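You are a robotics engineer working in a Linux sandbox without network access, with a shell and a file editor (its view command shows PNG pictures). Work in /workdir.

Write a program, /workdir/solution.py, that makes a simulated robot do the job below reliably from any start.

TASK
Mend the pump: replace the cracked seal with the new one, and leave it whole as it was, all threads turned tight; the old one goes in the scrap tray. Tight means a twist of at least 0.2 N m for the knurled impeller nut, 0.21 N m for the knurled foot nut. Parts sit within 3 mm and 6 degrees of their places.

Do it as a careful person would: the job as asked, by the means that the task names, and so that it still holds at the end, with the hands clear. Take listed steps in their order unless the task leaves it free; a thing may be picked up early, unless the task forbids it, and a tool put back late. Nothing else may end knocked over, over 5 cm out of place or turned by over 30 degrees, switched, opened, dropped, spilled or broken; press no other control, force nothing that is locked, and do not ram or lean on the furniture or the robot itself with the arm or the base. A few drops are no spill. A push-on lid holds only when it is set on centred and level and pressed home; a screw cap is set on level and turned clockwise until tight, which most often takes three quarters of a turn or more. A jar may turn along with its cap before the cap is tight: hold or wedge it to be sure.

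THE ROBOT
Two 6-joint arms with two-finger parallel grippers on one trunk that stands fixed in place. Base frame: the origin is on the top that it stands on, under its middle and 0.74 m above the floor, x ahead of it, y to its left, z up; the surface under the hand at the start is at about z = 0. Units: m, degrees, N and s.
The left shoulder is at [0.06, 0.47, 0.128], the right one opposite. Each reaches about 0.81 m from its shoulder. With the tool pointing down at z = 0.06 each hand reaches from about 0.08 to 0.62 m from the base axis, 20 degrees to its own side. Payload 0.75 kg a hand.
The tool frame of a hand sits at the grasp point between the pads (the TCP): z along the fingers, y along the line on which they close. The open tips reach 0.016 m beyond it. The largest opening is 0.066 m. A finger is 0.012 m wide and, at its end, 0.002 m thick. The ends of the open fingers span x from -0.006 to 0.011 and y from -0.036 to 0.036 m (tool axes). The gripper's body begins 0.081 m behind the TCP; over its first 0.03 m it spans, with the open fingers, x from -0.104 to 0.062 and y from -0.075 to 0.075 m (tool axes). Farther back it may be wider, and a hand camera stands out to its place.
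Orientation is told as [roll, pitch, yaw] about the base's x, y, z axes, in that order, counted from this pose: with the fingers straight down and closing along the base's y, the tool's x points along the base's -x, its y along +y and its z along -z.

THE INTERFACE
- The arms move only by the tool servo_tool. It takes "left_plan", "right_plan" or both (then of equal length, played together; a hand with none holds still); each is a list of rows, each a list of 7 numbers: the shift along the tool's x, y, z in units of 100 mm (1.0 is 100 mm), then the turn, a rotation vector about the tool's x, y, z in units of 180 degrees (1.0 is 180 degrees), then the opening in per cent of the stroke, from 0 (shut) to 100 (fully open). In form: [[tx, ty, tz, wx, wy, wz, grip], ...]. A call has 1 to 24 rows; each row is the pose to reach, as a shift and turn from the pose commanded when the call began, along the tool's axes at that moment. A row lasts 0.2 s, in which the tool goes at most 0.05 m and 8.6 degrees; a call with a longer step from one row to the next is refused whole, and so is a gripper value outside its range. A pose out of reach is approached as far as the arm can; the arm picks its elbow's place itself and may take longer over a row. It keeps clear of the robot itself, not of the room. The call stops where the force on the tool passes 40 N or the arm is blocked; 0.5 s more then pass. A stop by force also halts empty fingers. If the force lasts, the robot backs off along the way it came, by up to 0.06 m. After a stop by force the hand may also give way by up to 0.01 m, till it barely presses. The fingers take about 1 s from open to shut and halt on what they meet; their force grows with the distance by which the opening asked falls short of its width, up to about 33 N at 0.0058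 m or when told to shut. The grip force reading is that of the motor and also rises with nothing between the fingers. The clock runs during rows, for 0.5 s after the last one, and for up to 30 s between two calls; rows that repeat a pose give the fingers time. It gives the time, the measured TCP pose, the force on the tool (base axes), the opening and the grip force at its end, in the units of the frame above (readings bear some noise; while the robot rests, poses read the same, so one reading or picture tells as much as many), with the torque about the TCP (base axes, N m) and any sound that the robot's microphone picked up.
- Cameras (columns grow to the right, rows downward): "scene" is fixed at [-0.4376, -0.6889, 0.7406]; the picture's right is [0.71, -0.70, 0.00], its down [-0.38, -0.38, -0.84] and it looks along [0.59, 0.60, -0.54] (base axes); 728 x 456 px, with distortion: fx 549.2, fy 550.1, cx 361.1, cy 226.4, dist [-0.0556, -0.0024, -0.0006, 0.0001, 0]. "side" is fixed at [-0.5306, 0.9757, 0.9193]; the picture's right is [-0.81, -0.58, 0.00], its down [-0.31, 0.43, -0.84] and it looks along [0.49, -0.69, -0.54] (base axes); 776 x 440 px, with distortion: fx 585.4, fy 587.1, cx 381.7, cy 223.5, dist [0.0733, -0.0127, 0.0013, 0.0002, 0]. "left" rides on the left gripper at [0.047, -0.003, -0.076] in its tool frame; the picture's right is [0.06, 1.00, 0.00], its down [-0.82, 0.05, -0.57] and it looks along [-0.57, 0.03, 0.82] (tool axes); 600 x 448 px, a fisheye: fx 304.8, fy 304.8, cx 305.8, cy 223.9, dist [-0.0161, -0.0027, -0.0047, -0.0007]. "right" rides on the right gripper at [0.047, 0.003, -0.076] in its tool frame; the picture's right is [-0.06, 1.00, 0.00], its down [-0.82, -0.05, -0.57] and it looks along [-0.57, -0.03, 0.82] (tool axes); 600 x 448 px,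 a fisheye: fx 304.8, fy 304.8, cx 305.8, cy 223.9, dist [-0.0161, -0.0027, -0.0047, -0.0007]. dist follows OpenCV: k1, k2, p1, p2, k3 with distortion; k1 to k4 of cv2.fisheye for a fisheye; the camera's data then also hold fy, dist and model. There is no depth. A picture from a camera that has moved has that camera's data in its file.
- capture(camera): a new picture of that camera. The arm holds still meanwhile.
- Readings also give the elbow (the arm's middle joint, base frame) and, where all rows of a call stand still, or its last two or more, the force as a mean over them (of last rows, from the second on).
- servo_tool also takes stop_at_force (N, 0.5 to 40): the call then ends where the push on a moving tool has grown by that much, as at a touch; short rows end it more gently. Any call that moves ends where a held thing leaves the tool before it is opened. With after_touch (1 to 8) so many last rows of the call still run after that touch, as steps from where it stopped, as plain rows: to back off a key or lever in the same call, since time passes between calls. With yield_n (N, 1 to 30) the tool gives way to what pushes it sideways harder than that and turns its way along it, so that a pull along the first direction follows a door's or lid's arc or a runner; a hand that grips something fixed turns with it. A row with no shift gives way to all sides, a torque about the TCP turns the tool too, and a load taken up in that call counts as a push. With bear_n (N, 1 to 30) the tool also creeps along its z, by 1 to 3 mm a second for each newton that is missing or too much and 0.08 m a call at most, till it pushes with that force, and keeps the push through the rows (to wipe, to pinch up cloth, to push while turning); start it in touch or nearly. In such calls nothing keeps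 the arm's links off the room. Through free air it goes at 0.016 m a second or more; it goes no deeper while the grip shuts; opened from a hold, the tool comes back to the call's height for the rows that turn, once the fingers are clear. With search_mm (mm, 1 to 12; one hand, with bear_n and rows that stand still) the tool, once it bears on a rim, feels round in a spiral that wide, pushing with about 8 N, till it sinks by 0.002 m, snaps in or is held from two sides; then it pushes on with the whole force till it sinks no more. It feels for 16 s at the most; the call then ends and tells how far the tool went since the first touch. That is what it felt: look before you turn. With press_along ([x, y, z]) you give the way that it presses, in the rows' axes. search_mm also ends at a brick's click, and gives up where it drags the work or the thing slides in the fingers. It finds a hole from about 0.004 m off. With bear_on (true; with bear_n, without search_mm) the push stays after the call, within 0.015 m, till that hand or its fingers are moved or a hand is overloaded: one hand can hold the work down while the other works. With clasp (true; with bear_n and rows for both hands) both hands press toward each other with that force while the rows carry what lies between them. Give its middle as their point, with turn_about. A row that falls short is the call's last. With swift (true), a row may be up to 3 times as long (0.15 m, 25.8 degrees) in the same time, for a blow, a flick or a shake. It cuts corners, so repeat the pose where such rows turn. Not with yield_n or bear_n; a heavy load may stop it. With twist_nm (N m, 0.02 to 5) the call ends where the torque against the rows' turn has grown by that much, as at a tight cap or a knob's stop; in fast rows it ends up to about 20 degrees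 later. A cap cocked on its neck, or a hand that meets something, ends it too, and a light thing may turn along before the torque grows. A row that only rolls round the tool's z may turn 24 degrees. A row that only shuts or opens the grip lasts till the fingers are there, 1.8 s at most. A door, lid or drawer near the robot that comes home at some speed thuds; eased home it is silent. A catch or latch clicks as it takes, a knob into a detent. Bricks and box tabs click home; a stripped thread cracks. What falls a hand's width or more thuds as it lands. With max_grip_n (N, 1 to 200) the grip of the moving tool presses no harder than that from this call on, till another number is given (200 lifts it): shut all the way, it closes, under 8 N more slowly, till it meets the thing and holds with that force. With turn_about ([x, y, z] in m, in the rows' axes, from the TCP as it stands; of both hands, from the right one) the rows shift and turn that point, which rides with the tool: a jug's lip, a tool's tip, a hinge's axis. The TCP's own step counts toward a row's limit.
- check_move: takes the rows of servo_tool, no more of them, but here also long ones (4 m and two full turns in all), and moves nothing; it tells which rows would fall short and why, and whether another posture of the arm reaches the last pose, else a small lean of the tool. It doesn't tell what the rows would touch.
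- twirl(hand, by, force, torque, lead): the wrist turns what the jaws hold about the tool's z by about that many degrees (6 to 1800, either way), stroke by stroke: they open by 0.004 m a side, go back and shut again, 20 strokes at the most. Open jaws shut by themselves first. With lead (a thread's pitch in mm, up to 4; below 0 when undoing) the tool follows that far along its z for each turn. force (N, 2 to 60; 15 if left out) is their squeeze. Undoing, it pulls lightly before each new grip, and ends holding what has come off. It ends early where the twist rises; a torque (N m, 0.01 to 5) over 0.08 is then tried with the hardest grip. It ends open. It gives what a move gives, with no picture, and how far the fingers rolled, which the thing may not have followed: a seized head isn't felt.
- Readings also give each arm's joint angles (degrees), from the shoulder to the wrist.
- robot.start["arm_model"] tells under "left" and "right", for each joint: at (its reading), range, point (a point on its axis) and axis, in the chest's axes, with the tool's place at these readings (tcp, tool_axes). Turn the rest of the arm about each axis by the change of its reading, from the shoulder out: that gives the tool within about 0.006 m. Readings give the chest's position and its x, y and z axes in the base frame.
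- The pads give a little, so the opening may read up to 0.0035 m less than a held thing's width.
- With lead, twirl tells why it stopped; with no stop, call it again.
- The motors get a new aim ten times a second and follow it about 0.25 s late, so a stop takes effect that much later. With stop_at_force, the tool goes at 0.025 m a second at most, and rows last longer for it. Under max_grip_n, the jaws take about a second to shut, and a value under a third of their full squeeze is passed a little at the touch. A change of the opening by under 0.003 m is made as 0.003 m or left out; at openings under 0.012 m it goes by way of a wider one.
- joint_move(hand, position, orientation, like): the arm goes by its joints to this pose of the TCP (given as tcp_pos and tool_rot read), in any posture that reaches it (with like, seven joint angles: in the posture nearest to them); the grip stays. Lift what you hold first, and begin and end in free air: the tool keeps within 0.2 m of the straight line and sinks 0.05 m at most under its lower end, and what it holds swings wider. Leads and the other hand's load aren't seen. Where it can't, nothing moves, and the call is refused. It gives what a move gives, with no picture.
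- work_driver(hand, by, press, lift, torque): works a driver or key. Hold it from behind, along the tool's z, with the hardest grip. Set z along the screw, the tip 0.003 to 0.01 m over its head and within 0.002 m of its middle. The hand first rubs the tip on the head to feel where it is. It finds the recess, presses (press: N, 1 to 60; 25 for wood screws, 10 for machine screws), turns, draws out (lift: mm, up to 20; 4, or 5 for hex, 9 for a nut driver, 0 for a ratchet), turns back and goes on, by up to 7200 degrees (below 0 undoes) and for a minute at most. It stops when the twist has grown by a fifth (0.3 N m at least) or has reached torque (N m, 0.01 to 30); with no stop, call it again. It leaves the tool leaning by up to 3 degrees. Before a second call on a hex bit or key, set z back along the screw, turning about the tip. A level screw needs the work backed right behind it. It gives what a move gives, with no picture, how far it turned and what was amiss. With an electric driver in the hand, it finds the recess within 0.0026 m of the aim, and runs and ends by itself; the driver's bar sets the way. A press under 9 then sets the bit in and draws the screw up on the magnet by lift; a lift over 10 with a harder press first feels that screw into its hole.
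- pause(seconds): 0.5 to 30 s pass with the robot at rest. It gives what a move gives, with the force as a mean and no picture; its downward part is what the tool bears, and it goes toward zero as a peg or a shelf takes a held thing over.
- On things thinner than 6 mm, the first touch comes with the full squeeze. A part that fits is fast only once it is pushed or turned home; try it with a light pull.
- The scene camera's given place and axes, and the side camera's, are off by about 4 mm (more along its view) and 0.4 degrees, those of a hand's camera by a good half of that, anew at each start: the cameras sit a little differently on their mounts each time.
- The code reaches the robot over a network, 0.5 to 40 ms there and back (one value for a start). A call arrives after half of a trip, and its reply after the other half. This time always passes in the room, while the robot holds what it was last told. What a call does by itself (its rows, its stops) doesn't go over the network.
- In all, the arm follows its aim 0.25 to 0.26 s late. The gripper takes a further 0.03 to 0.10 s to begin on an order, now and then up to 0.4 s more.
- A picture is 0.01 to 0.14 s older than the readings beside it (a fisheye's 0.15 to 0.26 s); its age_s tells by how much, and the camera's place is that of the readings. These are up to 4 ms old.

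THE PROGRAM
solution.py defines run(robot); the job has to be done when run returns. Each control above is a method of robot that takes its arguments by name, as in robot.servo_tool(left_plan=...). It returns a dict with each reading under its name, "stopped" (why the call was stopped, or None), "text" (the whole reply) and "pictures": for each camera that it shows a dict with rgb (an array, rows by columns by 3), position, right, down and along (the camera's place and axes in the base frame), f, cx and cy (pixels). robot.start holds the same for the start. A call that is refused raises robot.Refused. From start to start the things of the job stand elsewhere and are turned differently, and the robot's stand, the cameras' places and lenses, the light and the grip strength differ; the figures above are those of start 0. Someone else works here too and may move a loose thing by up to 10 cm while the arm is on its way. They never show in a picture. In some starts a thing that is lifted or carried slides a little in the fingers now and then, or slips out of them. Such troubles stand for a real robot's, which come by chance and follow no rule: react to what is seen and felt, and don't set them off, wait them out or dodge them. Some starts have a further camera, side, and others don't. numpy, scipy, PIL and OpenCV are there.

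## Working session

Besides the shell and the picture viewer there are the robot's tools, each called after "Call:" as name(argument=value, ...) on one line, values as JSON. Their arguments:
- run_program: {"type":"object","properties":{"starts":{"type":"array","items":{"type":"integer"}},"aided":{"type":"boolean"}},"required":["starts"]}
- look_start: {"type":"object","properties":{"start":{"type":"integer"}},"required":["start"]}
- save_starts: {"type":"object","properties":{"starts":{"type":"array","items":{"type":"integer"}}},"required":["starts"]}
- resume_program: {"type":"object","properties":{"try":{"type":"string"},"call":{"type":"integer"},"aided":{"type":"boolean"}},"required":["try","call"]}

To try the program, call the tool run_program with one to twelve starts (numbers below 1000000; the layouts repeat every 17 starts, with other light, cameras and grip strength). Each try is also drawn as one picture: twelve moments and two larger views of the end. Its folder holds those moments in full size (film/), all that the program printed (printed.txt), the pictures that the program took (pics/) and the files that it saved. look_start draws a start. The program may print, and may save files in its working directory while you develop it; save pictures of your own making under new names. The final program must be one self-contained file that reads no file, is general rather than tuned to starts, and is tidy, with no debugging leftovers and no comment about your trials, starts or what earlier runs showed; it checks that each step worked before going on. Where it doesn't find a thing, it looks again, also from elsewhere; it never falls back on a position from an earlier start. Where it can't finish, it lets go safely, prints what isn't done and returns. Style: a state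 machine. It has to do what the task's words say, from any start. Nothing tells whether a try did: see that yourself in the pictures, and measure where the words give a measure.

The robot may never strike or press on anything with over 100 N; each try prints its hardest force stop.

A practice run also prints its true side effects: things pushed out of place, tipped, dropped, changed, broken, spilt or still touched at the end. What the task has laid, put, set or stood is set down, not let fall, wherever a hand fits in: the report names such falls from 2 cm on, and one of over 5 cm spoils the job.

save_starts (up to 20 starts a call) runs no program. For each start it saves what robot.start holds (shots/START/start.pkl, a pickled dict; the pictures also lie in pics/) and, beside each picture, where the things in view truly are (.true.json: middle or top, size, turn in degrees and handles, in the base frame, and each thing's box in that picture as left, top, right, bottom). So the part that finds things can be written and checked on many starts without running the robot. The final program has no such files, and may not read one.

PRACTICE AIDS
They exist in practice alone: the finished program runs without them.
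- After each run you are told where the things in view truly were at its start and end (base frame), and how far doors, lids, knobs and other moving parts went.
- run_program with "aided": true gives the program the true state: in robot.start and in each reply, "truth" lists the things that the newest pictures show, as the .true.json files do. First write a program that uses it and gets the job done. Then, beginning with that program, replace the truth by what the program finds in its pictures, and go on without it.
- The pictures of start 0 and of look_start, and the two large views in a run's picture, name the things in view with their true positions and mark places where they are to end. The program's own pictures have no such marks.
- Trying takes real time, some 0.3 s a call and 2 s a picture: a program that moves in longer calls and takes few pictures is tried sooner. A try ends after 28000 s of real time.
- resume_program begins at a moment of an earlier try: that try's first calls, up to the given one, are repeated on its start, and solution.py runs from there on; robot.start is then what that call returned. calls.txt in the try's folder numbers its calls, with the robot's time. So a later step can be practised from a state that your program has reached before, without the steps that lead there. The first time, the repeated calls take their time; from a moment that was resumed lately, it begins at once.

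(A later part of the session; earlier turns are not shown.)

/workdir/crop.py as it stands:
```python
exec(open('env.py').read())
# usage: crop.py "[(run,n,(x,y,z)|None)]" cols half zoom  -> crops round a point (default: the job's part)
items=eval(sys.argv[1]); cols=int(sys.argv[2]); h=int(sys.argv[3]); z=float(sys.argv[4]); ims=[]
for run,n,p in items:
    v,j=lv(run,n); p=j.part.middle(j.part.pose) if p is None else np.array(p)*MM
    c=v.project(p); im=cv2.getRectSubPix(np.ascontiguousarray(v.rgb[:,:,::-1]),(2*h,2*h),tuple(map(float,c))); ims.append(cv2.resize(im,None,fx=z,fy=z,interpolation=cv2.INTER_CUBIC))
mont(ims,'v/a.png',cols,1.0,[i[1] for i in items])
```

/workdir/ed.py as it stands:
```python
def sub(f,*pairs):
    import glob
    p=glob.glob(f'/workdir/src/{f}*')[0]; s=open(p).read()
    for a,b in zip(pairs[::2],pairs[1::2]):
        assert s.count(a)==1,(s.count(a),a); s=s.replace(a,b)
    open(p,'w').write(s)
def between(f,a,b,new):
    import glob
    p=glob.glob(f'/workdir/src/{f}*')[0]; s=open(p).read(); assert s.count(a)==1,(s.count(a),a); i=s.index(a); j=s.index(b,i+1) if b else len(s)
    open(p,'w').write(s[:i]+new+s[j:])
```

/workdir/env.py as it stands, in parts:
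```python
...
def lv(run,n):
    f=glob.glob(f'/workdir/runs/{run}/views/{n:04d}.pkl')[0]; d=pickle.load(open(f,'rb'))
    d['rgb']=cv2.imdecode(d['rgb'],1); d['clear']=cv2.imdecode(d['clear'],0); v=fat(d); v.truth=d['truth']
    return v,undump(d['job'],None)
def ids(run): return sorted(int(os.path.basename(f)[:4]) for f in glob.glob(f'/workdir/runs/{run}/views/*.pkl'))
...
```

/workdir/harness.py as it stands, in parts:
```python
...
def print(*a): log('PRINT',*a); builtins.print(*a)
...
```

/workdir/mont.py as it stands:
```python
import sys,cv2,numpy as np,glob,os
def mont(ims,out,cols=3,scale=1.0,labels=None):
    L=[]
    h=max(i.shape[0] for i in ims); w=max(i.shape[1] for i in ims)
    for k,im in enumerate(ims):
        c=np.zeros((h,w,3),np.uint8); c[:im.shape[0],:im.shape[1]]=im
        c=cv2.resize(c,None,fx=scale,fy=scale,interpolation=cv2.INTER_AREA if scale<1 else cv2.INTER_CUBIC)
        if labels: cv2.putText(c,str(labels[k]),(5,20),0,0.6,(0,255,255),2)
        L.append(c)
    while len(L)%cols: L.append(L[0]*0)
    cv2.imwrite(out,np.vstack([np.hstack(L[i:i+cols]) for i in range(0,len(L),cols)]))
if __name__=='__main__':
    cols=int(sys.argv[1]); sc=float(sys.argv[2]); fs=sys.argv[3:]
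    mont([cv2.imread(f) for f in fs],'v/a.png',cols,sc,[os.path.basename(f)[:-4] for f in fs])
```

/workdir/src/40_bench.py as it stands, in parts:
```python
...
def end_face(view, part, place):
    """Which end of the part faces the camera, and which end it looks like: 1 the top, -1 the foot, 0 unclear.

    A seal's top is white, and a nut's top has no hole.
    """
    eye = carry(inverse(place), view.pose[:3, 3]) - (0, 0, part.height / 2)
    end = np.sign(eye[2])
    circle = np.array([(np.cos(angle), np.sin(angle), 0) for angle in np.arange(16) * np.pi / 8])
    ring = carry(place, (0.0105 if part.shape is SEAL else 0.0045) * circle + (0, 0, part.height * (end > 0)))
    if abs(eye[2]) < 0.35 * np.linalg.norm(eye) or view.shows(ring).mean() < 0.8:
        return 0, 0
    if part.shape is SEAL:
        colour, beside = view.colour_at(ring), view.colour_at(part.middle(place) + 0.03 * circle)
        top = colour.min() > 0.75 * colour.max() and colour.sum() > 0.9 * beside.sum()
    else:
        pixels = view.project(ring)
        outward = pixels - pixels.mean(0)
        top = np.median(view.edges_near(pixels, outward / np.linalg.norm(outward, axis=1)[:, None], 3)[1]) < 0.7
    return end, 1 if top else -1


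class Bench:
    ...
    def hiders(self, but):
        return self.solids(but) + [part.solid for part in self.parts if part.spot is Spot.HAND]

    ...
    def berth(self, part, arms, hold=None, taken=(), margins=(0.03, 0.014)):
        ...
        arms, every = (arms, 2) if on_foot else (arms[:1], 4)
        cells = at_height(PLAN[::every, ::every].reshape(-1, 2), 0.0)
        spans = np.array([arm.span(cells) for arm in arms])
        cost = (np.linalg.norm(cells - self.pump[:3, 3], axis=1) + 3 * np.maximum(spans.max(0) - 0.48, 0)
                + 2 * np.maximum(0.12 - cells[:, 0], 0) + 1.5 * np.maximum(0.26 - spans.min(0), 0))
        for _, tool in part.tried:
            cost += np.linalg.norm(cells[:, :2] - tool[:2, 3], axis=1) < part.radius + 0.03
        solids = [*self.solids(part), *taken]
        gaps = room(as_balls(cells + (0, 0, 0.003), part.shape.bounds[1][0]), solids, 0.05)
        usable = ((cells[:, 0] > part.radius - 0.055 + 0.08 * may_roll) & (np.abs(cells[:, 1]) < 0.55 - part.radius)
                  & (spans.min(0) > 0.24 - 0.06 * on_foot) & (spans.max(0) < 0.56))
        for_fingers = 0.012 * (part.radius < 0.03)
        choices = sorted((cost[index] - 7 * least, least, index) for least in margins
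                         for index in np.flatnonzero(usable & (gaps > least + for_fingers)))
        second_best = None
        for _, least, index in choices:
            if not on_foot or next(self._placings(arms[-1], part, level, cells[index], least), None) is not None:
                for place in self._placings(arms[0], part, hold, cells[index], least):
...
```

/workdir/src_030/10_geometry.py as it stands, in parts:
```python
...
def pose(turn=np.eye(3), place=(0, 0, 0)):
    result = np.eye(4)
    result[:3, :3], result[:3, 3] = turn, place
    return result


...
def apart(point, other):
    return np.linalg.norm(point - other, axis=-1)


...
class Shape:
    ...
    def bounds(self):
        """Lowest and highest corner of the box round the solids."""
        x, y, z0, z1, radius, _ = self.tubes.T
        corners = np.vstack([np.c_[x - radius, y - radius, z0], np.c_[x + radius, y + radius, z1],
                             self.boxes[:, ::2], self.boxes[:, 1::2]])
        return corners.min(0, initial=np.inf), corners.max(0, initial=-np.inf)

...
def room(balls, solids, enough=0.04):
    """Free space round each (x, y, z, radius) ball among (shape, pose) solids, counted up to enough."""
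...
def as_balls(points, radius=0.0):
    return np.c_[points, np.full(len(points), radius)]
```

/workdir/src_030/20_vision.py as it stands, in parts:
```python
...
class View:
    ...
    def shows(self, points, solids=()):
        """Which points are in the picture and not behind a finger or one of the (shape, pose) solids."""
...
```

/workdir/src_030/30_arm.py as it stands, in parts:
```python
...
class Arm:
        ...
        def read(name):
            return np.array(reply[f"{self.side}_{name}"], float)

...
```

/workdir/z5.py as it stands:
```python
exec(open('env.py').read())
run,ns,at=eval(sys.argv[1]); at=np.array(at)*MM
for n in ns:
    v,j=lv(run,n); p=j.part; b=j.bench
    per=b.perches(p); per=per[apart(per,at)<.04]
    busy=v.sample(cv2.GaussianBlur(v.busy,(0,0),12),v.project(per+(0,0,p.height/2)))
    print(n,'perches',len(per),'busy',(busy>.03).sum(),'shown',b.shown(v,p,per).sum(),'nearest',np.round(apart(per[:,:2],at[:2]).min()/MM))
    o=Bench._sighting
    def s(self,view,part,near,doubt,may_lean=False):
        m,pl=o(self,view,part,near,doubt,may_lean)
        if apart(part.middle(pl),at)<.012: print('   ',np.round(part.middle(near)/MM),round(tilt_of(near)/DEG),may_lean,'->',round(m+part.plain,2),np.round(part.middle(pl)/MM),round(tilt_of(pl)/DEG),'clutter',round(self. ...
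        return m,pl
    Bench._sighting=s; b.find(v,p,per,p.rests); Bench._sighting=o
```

View /workdir/v/a.png

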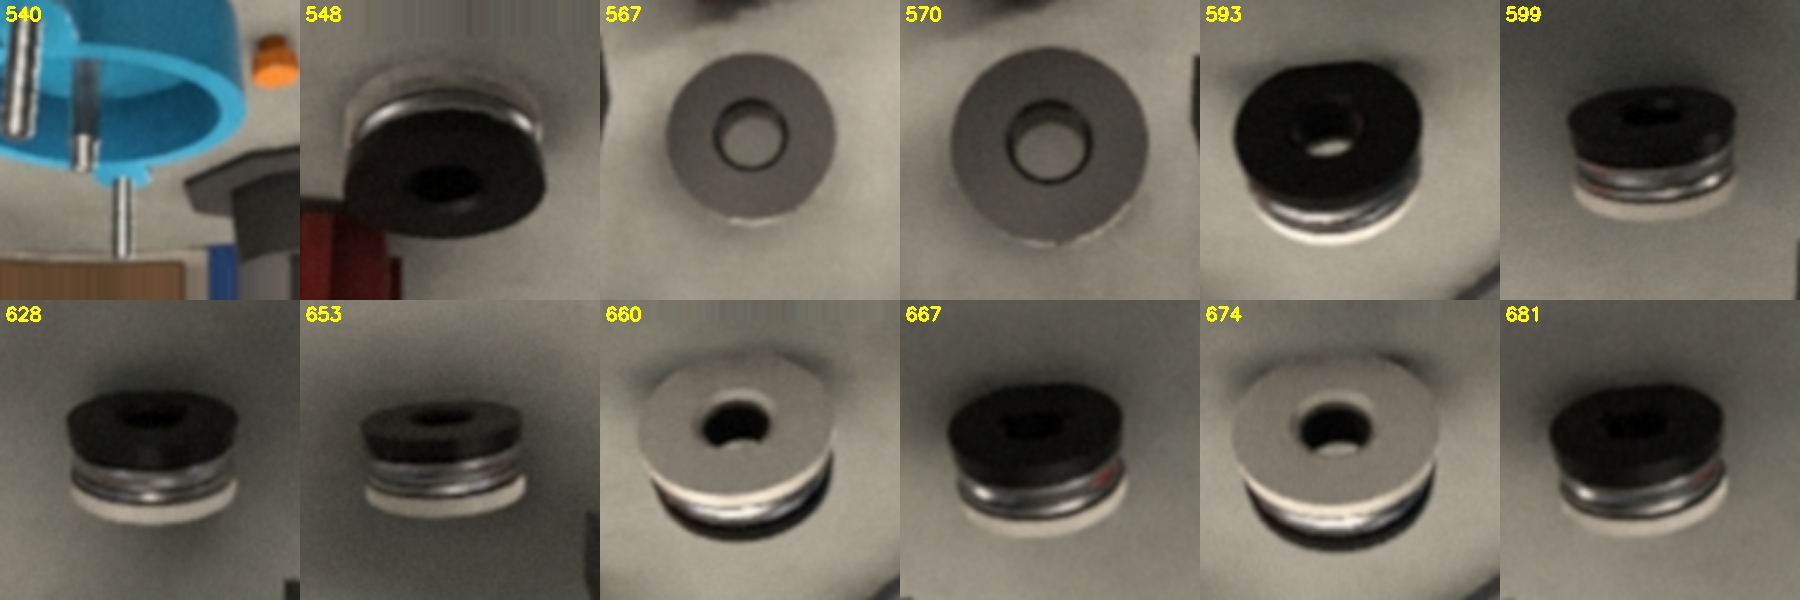

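```bash
cd /workdir && python3 - <<'E'
from ed import *
sub('40','''        top = colour.min() > 0.75 * colour.max() and colour.sum() > 0.9 * beside.sum()
''','''        lit = 0.5 + 0.4 * max(end * place[2, 2], 0)
        top = colour.min() > 0.7 * colour.max() and colour.sum() > lit * beside.sum()
''','''        gaps = room(as_balls(cells + (0, 0, 0.003), part.shape.bounds[1][0]), solids, 0.05)
''','''        gaps = room(as_balls(cells + (0, 0, 0.003), part.shape.bounds[1][0]), solids, 0.1)
        cost -= 3 * gaps * (not on_foot)
''')
E
python3 z5.py "'032_start1001',[n for n in ids('032_start1001') if n>987][:7],(154,107,156)"; grep FOUND runs/032_start100[13]/log.txt | grep pump;  python3 - <<'E'
exec(open('/workdir/env.py').read())
run='032_start1003'; out=[]
for n in ids(run):
    if n>135:
        v,j=lv(run,n); at=np.array([.181,.117,.014])
        if v.shows(at[None],j.bench.hiders(j.part))[0] and apart(at,v.pose[:3,3])<.3: out.append(n)
print(out)
E
```

```text
994 perches 6 busy 6 shown 6 nearest 8.0
998 perches 6 busy 6 shown 6 nearest 8.0
1002 perches 6 busy 6 shown 6 nearest 8.0
    [148. 108. 150.] 0 True -> 0.52 [151. 104. 153.] 0 clutter 0.84 True True
1006 perches 6 busy 6 shown 1 nearest 8.0
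1010 perches 6 busy 6 shown 6 nearest 8.0
    [145.  96. 164.] 0 True -> 0.61 [148. 102. 157.] 9 clutter 0.6 True True
1015 perches 6 busy 6 shown 5 nearest 8.0
    [154.  98. 168.] 0 True -> 0.5 [152.  99. 162.] 0 clutter 0.5 True True
1020 perches 6 busy 6 shown 6 nearest 8.0
    [153. 107. 150.] 0 True -> 0.4 [151. 105. 154.] 0 clutter 0.62 True True
runs/032_start1001/log.txt:  72    106   FOUND pump (array([144.7,  95.7,   0.2]), np.float64(-0.5))
runs/032_start1003/log.txt:  72    107   FOUND pump (array([102.5,  99.3,  -0.6]), np.float64(0.1))
[142, 198, 237]
```

```bash
cd /workdir && python3 crop.py "[('032_start1001',n,(152,104,156)) for n in (994,998,1002)]+[('032_start1003',n,(181,117,14)) for n in (142,192,198,232,237)]" 4 150 1.5
```

```text
(no output)
```

View /workdir/v/a.png

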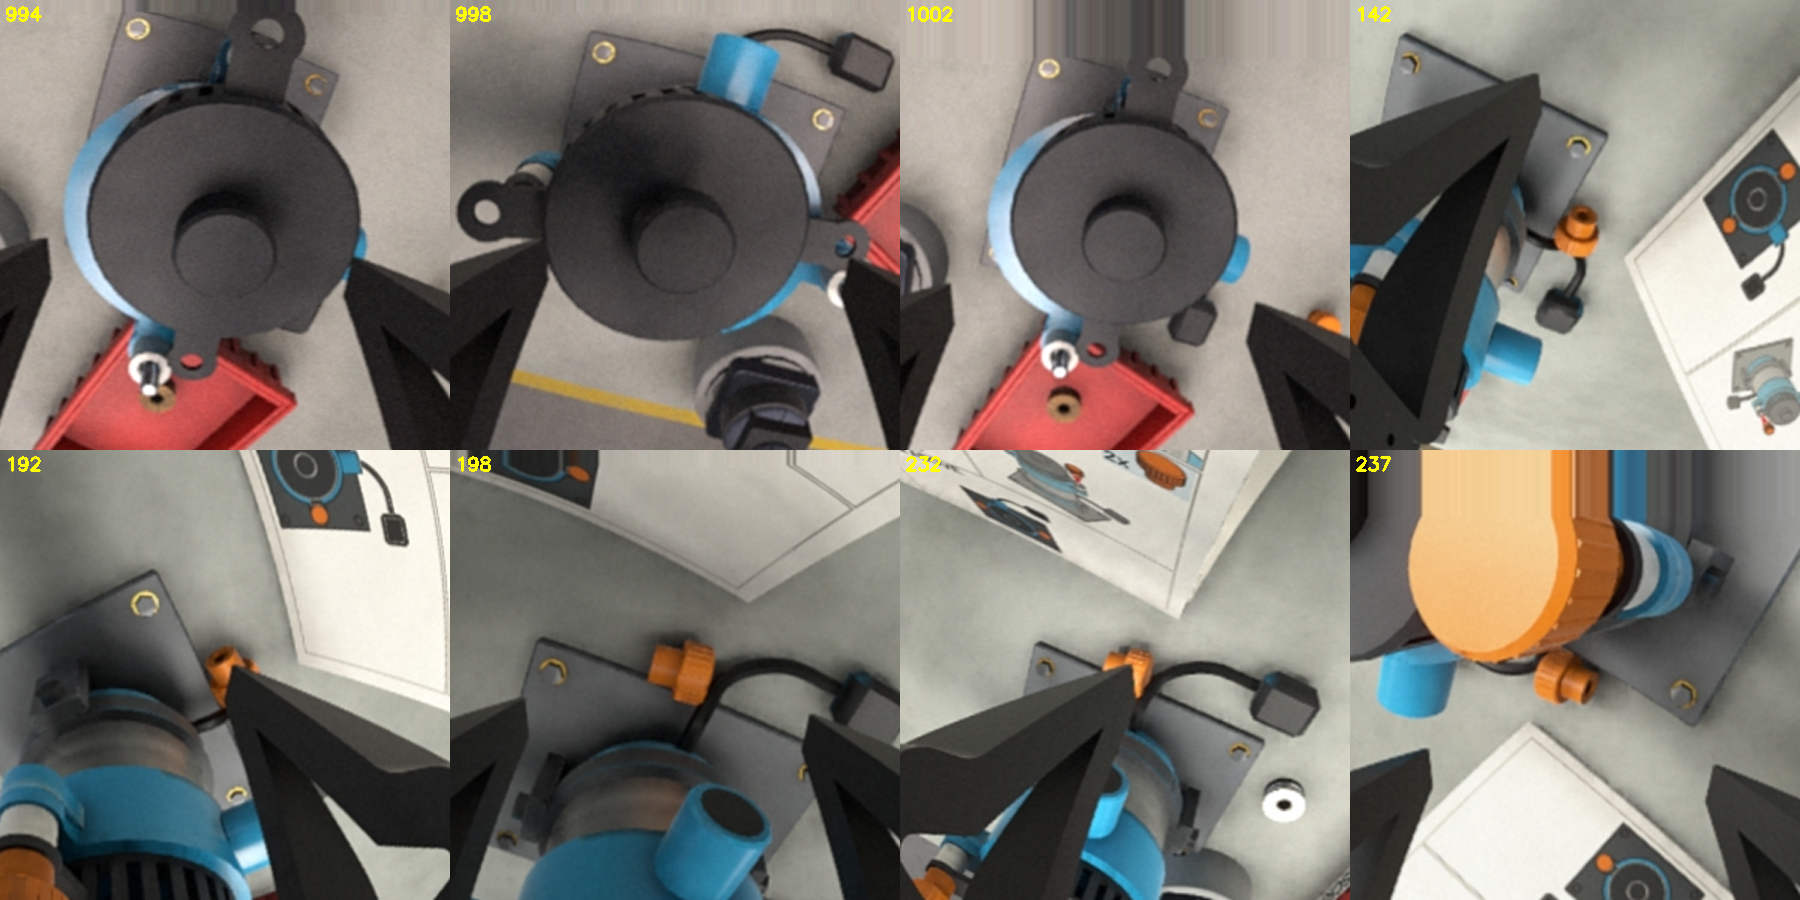

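```bash
cd /workdir && wc -l src/*.py && cat src/10_geometry.py src/15_parts.py
```

```text
  201 src/10_geometry.py
  177 src/15_parts.py
  229 src/20_vision.py
  316 src/30_arm.py
  424 src/40_bench.py
  578 src/50_job.py
 1925 total
from collections import Counter
from contextlib import suppress
from dataclasses import dataclass, field, replace
from enum import Enum, auto
from functools import cached_property
from itertools import chain, product

import cv2
import numpy as np
from scipy.spatial.distance import cdist
from scipy.spatial.transform import Rotation

MM = 0.001
DEG = np.pi / 180
DOWN = np.diag([-1.0, 1.0, -1.0])


# ---------------------------------------------------------------- poses

def rotation(vector):
    return cv2.Rodrigues(np.array(vector, float))[0]


def rotation_vector(matrix):
    return Rotation.from_matrix(matrix).as_rotvec()


def pose(turn=np.eye(3), place=(0, 0, 0)):
    result = np.eye(4)
    result[:3, :3], result[:3, 3] = turn, place
    return result


def shift(x=0.0, y=0.0, z=0.0):
    return pose(place=(x, y, z))


def upright(place, yaw=0.0):
    return pose(rotation((0, 0, yaw)), place)


def pointing_down(place, yaw, pitch=0.0):
    """Tool pose with the fingers down, leaning by pitch about the line on which they close."""
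    return pose(rotation((0, 0, yaw)) @ rotation((0, pitch, 0)) @ DOWN, place)


def inverse(frame):
    return pose(frame[:3, :3].T, -frame[:3, :3].T @ frame[:3, 3])


def carry(frame, points):
    return np.asarray(points, float) @ frame[:3, :3].T + frame[:3, 3]


def from_twist(twist):
    return pose(rotation(twist[3:]), twist[:3])


def to_twist(frame):
    return np.r_[frame[:3, 3], rotation_vector(frame[:3, :3])]


def difference(goal, now):
    """Shift and turn, in world axes, that take one pose to another."""
    return np.r_[goal[:3, 3] - now[:3, 3], rotation_vector(goal[:3, :3] @ now[:3, :3].T)]


def apart(point, other):
    return np.linalg.norm(point - other, axis=-1)


def yaw_of(frame):
    """Heading of a frame's y axis, which is level in upright things and in a leaning tool alike."""
    return np.arctan2(-frame[0, 1], frame[1, 1])


def tilt_of(frame):
    """How far a frame's z axis is from pointing up."""
    return np.arccos(np.clip(frame[2, 2], -1, 1))


def pitch_of(tool):
    """How far a tool leans about the line on which its fingers close."""
    fingers = rotation((0, 0, -yaw_of(tool))) @ tool[:3, 2]
    return np.arctan2(-fingers[0], -fingers[2])


def wrap(angle, period=2 * np.pi):
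    return (angle + period / 2) % period - period / 2


def spread(millimetres, degrees):
    """Covariance of a twist from its standard deviations."""
    return np.diag(np.r_[np.ones(3) * millimetres * MM, np.ones(3) * degrees * DEG] ** 2 + 1e-14)


def slope(function, size, step=1e-5):
    """Value and Jacobian of a function at zero."""
    value = function(np.zeros(size))
    return value, np.stack([(function(axis * step) - value) / step for axis in np.eye(size)], -1)


# ---------------------------------------------------------------- models

class Shape:
    """Model of a thing in millimetres: solids that hide what is behind them, and edges that show.

    tubes: (x, y, z0, z1, radius, bore); boxes: (x0, x1, y0, y1, z0, z1); rings: (x, y, z, radius);
    lines: (from, to); flanks: (x, y, z0, z1, radius), the outline of a round side.
    """

    def __init__(self, tubes=(), boxes=(), rings=(), lines=(), flanks=(), pitch=3.0):
        self.tubes = np.reshape(tubes, (-1, 6)) * MM
        self.boxes = np.reshape(boxes, (-1, 6)) * MM
        self.flanks = np.reshape(flanks, (-1, 5)) * MM
        points, tangents = [np.zeros((0, 3))], [np.zeros((0, 3))]
        for x, y, z, radius in rings:
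            count = int(round(26 * np.sqrt(radius) / pitch))
            angle = (np.arange(count) + 0.5) * 2 * np.pi / count
            points.append(np.c_[x + radius * np.cos(angle), y + radius * np.sin(angle), np.full(count, z)])
            tangents.append(np.c_[-np.sin(angle), np.cos(angle), np.zeros(count)])
        for first, last in lines:
            span = np.subtract(last, first)
            count = max(2, int(round(5 * np.sqrt(np.linalg.norm(span)) / pitch)))
            points.append(first + np.outer((np.arange(count) + 0.5) / count, span))
            tangents.append(np.tile(span / np.linalg.norm(span), (count, 1)))
        self.points, self.tangents = np.vstack(points) * MM, np.vstack(tangents)

    def edges(self, eye):
        points, tangents = [self.points], [self.tangents]
        for x, y, z0, z1, radius in self.flanks:
            away = eye[:2] - (x, y)
            half = np.arccos(min(radius / np.linalg.norm(away), 1.0))
            for angle in np.arctan2(away[1], away[0]) + np.array([-half, half]):
                points.append([(x + radius * np.cos(angle), y + radius * np.sin(angle), z)
                               for z in np.linspace(z0, z1, 6)[1:-1]])
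                tangents.append([(0, 0, 1)] * 4)
        return np.vstack(points), np.vstack(tangents)

    def hides(self, eye, points, skin=0.4 * MM):
        hidden = np.zeros(len(points), bool)
        span = np.vstack([points, eye])
        if np.any(span.max(0) < self.bounds[0]) or np.any(span.min(0) > self.bounds[1]):
            return hidden
        sight = np.where(np.abs(points - eye) < 1e-9, 1e-9, points - eye)
        for x, y, z0, z1, radius, bore in self.tubes:
            ends = (np.array([[z0 + skin], [z1 - skin]]) - eye[2]) / sight[:, 2]
            enter, leave = np.maximum(ends.min(0), 0), np.minimum(ends.max(0), 1)
            away = eye[:2] - (x, y)
            nearest = np.clip(-(sight[:, :2] @ away) / (sight[:, :2] ** 2).sum(1), enter, leave)
            off = np.linalg.norm(away + sight[:, :2] * np.stack([nearest, enter, leave])[..., None], axis=2)
            hidden |= (leave > enter) & (off[0] < radius - skin) & (off.max(0) > (bore and bore + skin))
        for box in self.boxes:
            low, high = (box[::2] + skin - eye) / sight, (box[1::2] - skin - eye) / sight
            hidden |= np.minimum(np.maximum(low, high).min(1), 1) > np.maximum(np.minimum(low, high).max(1), 0)
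        return hidden

    def distance(self, points):
        """How far each point is from the solids; below zero inside them."""
        x, y, z0, z1, radius, bore = self.tubes.T
        off, height = np.hypot(points[:, :1] - x, points[:, 1:2] - y), points[:, 2:]
        tubes = np.stack([np.maximum(off - radius, np.where(bore > 0, bore - off, -1)),
                          np.maximum(z0 - height, height - z1), np.full(off.shape, -1.0)], -1)
        boxes = np.maximum(self.boxes[:, ::2] - points[:, None], points[:, None] - self.boxes[:, 1::2])
        beyond = np.concatenate([tubes, boxes], 1)
        return (np.linalg.norm(np.maximum(beyond, 0), axis=2) + np.minimum(beyond.max(2), 0)).min(1)

    @cached_property
    def bounds(self):
        """Lowest and highest corner of the box round the solids."""
        x, y, z0, z1, radius, _ = self.tubes.T
        corners = np.vstack([np.c_[x - radius, y - radius, z0], np.c_[x + radius, y + radius, z1],
                             self.boxes[:, ::2], self.boxes[:, 1::2]])
        return corners.min(0, initial=np.inf), corners.max(0, initial=-np.inf)

    @cached_property
    def cloud(self):
        """Points on the round solids' rims and end faces, close enough that no pin passes between them."""
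        points = []
        for x, y, z0, z1, radius, _ in self.tubes:
            for ring in np.arange(radius, 0, -0.014):
                angles = np.linspace(0, 2 * np.pi, int(450 * ring) + 6, endpoint=False)
                points += [(x + ring * np.cos(angle), y + ring * np.sin(angle), z)
                           for angle in angles for z in ((z0, z1) if ring == radius else (z0,))]
        return np.array(points)


def room(balls, solids, enough=0.04):
    """Free space round each (x, y, z, radius) ball among (shape, pose) solids, counted up to enough."""
    free = np.full(len(balls), enough)
    for shape, place in solids:
        local = carry(inverse(place), balls[:, :3])
        low, high = shape.bounds
        near = np.maximum(low - local, local - high).max(1) - balls[:, 3] < enough
        if near.any():
            free[near] = np.minimum(free[near], shape.distance(local[near]) - balls[near, 3])
    return free


def as_balls(points, radius=0.0):
    return np.c_[points, np.full(len(points), radius)]


def arc(x, y, z, radius, first, last, pieces):
    angles = np.linspace(first, last, pieces + 1) * DEG
    corners = np.c_[x + radius * np.cos(angles), y + radius * np.sin(angles), np.full(pieces + 1, z)]
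    return list(zip(corners, corners[1:]))


def rectangle(x, y, z):
    corners = [(x, y, z), (-x, y, z), (-x, -y, z), (x, -y, z)]
    return list(zip(corners, corners[1:] + corners[:1]))


def ears(z, half_width, root, neck, back):
    """Outline of the two ears that go round the studs."""
    sides = [((x * half_width, y * root, z), (x * half_width, y * neck, z)) for x in (1, -1) for y in (1, -1)]
    return sides + arc(0, STUD, z, 11.2, -back, 180 + back, 7) + arc(0, -STUD, z, 11.2, 180 - back, 360 + back, 7)


STUD = 66
STUDS = (STUD, -STUD)
BODY = Shape(
    boxes=[(-70.5, 70.5, -85.5, 85.5, 0, 5.5), (50, 78, -13, 13, 95, 121), (-11, 11, -64, 64, 6, 55),
           (-11, 11, 46, 77, 112, 124), (-11, 11, -77, -46, 112, 124)],
    tubes=[(0, 0, 91.5, 124, 52, 44), (0, 0, 91, 96, 52, 0), (0, 0, 50, 91.5, 47.5, 0), (0, 0, 5, 50, 51, 0),
           (0, 0, 96, 145, 4.8, 0), *[(0, y, 124, 158, 3.6, 0) for y in STUDS]],
    lines=rectangle(70.5, 85.5, 0) + rectangle(70.5, 85.5, 5.5),
    rings=[(0, 0, 91.5, 52), *[(x, y, 7.5, 7) for x in (57.5, -57.5) for y in (72.5, -72.5)],
           *[(0, y, 158, 3.5) for y in STUDS]],
    flanks=[(0, 0, 92, 124, 52), (0, 0, 135, 145, 4), *[(0, y, 130, 158, 3.5) for y in STUDS]])
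VOLUTE = Shape(rings=[(0, 0, 123.9, 52), (0, 0, 123.9, 43.9), (0, 0, 96, 43.8)], lines=ears(123.9, 11, 53, STUD, 0),
               pitch=2.5)
LEAD = Shape(boxes=[(88, 121, -101, -60, 0, 24), (99, 109, -62, -28, 0, 14), (50, 92, -16, -3, 0, 26),
                    (86, 105, -32, -6, 0, 18)])
SEAL = Shape(tubes=[(0, 0, 0, 14, 15, 5.5)], rings=[(0, 0, z, radius) for z in (0, 13.8) for radius in (5.5, 15)],
             flanks=[(0, 0, 0, 14, 14.8)], pitch=2)
IMPELLER = Shape(tubes=[(0, 0, 0, 3.3, 38.2, 5.4), (0, 0, 0, 24, 11.3, 5.4)],
                 rings=[(0, 0, 3.2, 38.2), (0, 0, 24, 11.3), (0, 0, 24, 5.4)], flanks=[(0, 0, 12, 24, 11.3)], pitch=2)
IMPELLER_NUT = Shape(tubes=[(0, 0, 0, 13, 13.1, 0), (0, 0, 0, 14, 12.1, 0)],
                     rings=[(0, 0, 14, 12.1), (0, 0, 13, 13.1), (0, 0, 0, 13.1), (0, 0, 0, 4.8)],
                     flanks=[(0, 0, 0, 13, 13.1)], pitch=2)
PLATE = Shape(
    tubes=[(0, 0, 0, 6.1, 52, 16.8), (0, 0, 0, 20.2, 22.6, 16.8), *[(0, y, 0, 6.1, 11.2, 4.5) for y in STUDS]],
    boxes=[(-10.8, 10.8, 50, 61, 0, 6.1), (-10.8, 10.8, -61, -50, 0, 6.1)],
    rings=[(0, 0, 20.2, 22.6), (0, 0, 20.2, 16.8), *[(0, y, 6.1, 4.5) for y in STUDS]],
    lines=arc(0, 0, 6.1, 52.1, -75, 75, 16) + arc(0, 0, 6.1, 52.1, 105, 255, 16) + ears(6.1, 10.8, 53, STUD, 0))
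SPACER = Shape(tubes=[(0, 0, 0, 14, 9.1, 5.2)], rings=[(0, 0, z, radius) for z in (0, 14.1) for radius in (5.2, 9.1)],
               flanks=[(0, 0, 0, 14, 9.1)], pitch=2)
STRAINER = Shape(
    tubes=[(0, 0, 0, 24, 46, 0), (0, 0, 24, 40.6, 14.7, 0), *[(0, y, 14, 18.3, 11.2, 4.6) for y in STUDS]],
    boxes=[(-9, 9, 44, 61, 14, 18.3), (-9, 9, -61, -44, 14, 18.3)],
    rings=[(0, 0, 24, 46), (0, 0, 40.6, 14.7), (0, 0, 0, 45.9), *[(0, y, 18.3, 4.6) for y in STUDS]],
    lines=ears(18.3, 9.1, 48, 58, 30), flanks=[(0, 0, 25, 39, 14.7)])
FOOT_NUT = Shape(tubes=[(0, 0, 14, 26, 14, 0), (0, 0, 14, 27.3, 12.7, 0), (0, 0, 0, 14, 8.8, 0)],
                 rings=[(0, 0, 27.3, 12.7), (0, 0, 26, 14.05), (0, 0, 14, 14.05), (0, 0, 0, 8.8), (0, 0, 0, 4)],
                 flanks=[(0, 0, 0, 14, 8.8), (0, 0, 14, 26, 14)], pitch=2)
TRAY = Shape(boxes=[(-96, 96, -69, 69, 0, 8), (-96, 96, -69, -58, 0, 44), (-96, 96, 58, 69, 0, 44),
                    (-96, -85.4, -69, 69, 0, 44), (85.4, 96, -69, 69, 0, 44)],
             lines=rectangle(85.4, 58, 44) + rectangle(85.4, 58, 8) + rectangle(96, 68.8, 44), pitch=2)
LEAFLET_FOOT = Shape(boxes=[(-212, 212, -97, 97, 0, 4)])
LEAFLET_BOARD = Shape(boxes=[(-212, 212, 0, 304, -30, 0)], lines=[(np.add(a, (0, 152, 0)), np.add(b, (0, 152, 0)))
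                                                                  for a, b in rectangle(211.5, 151.5, 0)], pitch=1.5)
LEAFLET_LEAN = pose(rotation((60.3 * DEG, 0, 0)), (0, -0.095, 0.002))
LEAFLET_PRINT = (".+..................",
                 "....................",
                 ".+#+....+...........",
                 ".###..++++.+#+..+++.",
                 "..++.+++++.+++.++++.",
                 "..+.................",
                 "..#+...+...+#...++..",
                 ".+#+..+++..++...++..",
                 "....+...............",
                 "....##.......++#....",
                 "...+##+......###....",
                 "....+#.......###....")
ROBOT = [(Shape(tubes=[(0, 0, 0, 58, 52, 0), (0, 0, 0, 112, 44, 0)]), np.eye(4)),
         (Shape(tubes=[(0, 0, 0, 600, 24, 0)]), pose(rotation((0, -18 * DEG, 0)), (0.014, 0, 0.05))),
         *[(Shape(tubes=[(0, 0, 0, 25, 112, 0), (0, 0, 0, 210, 85, 0)], boxes=[(-220, 0, -55, 55, 0, 70)]),
            shift(0.06, y)) for y in (0.47, -0.47)]]

PUMP_MARKS = [*[(0, y, 170, "orange", 3) for y in STUDS], (70, 0, 110, "cyan", 1),
              *[(x, y, 110, "cyan", 0.7) for (x, y, _), _ in arc(0, 0, 0, 48, 22, 382, 8)],
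              *[(x, y, 154, "dark", 0.5) for x in (24, -24) for y in (24, -24)], (104, -80, 15, "dark", 1.5)]
TRAY_MARKS = [*[(x, y, 25, "red", 1) for x in (-80, -40, 0, 40, 80) for y in (-55, 0, 55)],
              *[(x, y, 25, "red", -0.7) for x in (-70, 0, 70) for y in (-88, 88)],
              *[(x, y, 25, "red", -0.7) for x in (-113, 113) for y in (-45, 0, 45)]]
LEAFLET_MARKS = [(*carry(LEAFLET_LEAN, ((column - 9.5) * 0.021, (11.5 - row) * 0.0252, 0)) / MM, "ink",
                  {".": -0.4, "+": 0.8, "#": 1.8}[ink])
                 for row, line in enumerate(LEAFLET_PRINT) for column, ink in enumerate(line)]


class Trouble(Exception):
    """A step did not go as it should."""


class Bump(Exception):
    """An arm has met something."""


class Spot(Enum):
    PUMP = auto()
    BENCH = auto()
    HAND = auto()
    UNKNOWN = auto()


@dataclass(eq=False)
class Part:
    """A loose part of the pump; its pose is that of the middle of its foot."""
    name: str
    shape: Shape
    seat: np.ndarray     # its pose on the pump
    entry: float         # how far above the seat it meets its pin
    width: float         # the opening when it is held
    pinch: float         # the height at which it is held
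    eared: bool = False
    tight: float = 0.0   # the twist that its thread needs
    plain: float = 0.6   # the share of its edges that shows when it is there
    rests: tuple = (0,)  # the tilts, in degrees, at which it can lie
    topple: float = 40   # the tilt, in degrees, from which it surely drops back on its foot
    hues: tuple = (None,)  # the colours that it shows; None is grey
    spot: Spot = Spot.PUMP
    home: bool = True    # seated, and tight if it has a thread
    pose: np.ndarray = None
    hand_yaw: float = None                     # the heading, on the part, of the hand that last held it
    sought: tuple = None                       # where it may lie since it was lost, and the chance of each place
    tried: list = field(default_factory=list)  # arms and tool poses that failed to take it or to set it down

    @property
    def height(self):
        return self.shape.bounds[1][2]

    @property
    def radius(self):
        return self.shape.bounds[1][:2].max()

    @property
    def solid(self):
        return self.shape, self.pose

    def middle(self, place):
        return carry(place, (0, 0, self.height / 2))

    def core(self, place):
        return 0.25 * self.middle(place) + 0.75 * carry(place, self.shape.cloud)

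    def floor(self, place):
        return carry(place, self.shape.cloud)[:, 2].min()

    def lying(self, point, turn):
        """The pose, turned like this, with the part's middle over the point and its lowest edge level with it."""
        place = pose(turn[:3, :3])
        return shift(*point - np.r_[self.middle(place)[:2], self.floor(place)]) @ place

    def at_rest(self, place):
        """The pose to which the part drops from this one."""
        tilt, axis = tilt_of(place), np.cross((0, 0, 1), place[:3, 2]) + (0, 1e-9, 0)
        rest = min(np.array(self.rests) * DEG, key=lambda rest: abs(rest - tilt))
        turn = rotation(axis / np.linalg.norm(axis) * (rest - tilt)) @ place[:3, :3]
        return self.lying(np.r_[self.middle(place)[:2], self.floor(place)], turn)

    def flipped(self, place):
        return place @ pose(DOWN, (0, 0, self.height))


def stack():
    """The pump's parts in the order in which they go on."""
    return [Part("new seal", SEAL, shift(z=0.096), 0.050, 0.0289, 0.009, rests=(0, 90, 180)),
            Part("impeller", IMPELLER, shift(z=0.110), 0.036, 0.0235, 0.021, hues=(44,)),
            Part("impeller nut", IMPELLER_NUT, shift(z=0.134), 0.012, 0.0245, 0.008, tight=0.2, plain=0.35,
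                 rests=(0, 90, 180), topple=35),
            Part("suction plate", PLATE, shift(z=0.124), 0.034, 0.0451, 0.014, eared=True, hues=(197,)),
            *[Part("spacer", SPACER, shift(0, y * MM, 0.130), 0.028, 0.0166, 0.0085, rests=(0, 90), topple=28)
              for y in STUDS],
            Part("strainer", STRAINER, shift(z=0.130), 0.014, 0.0307, 0.0335, eared=True),
            *[Part("foot nut", FOOT_NUT, shift(0, y * MM, 0.148), 0.010, 0.026, 0.017, tight=0.21,
                   rests=(0, 70, 90, 180), topple=14, hues=(24,)) for y in STUDS]]
```

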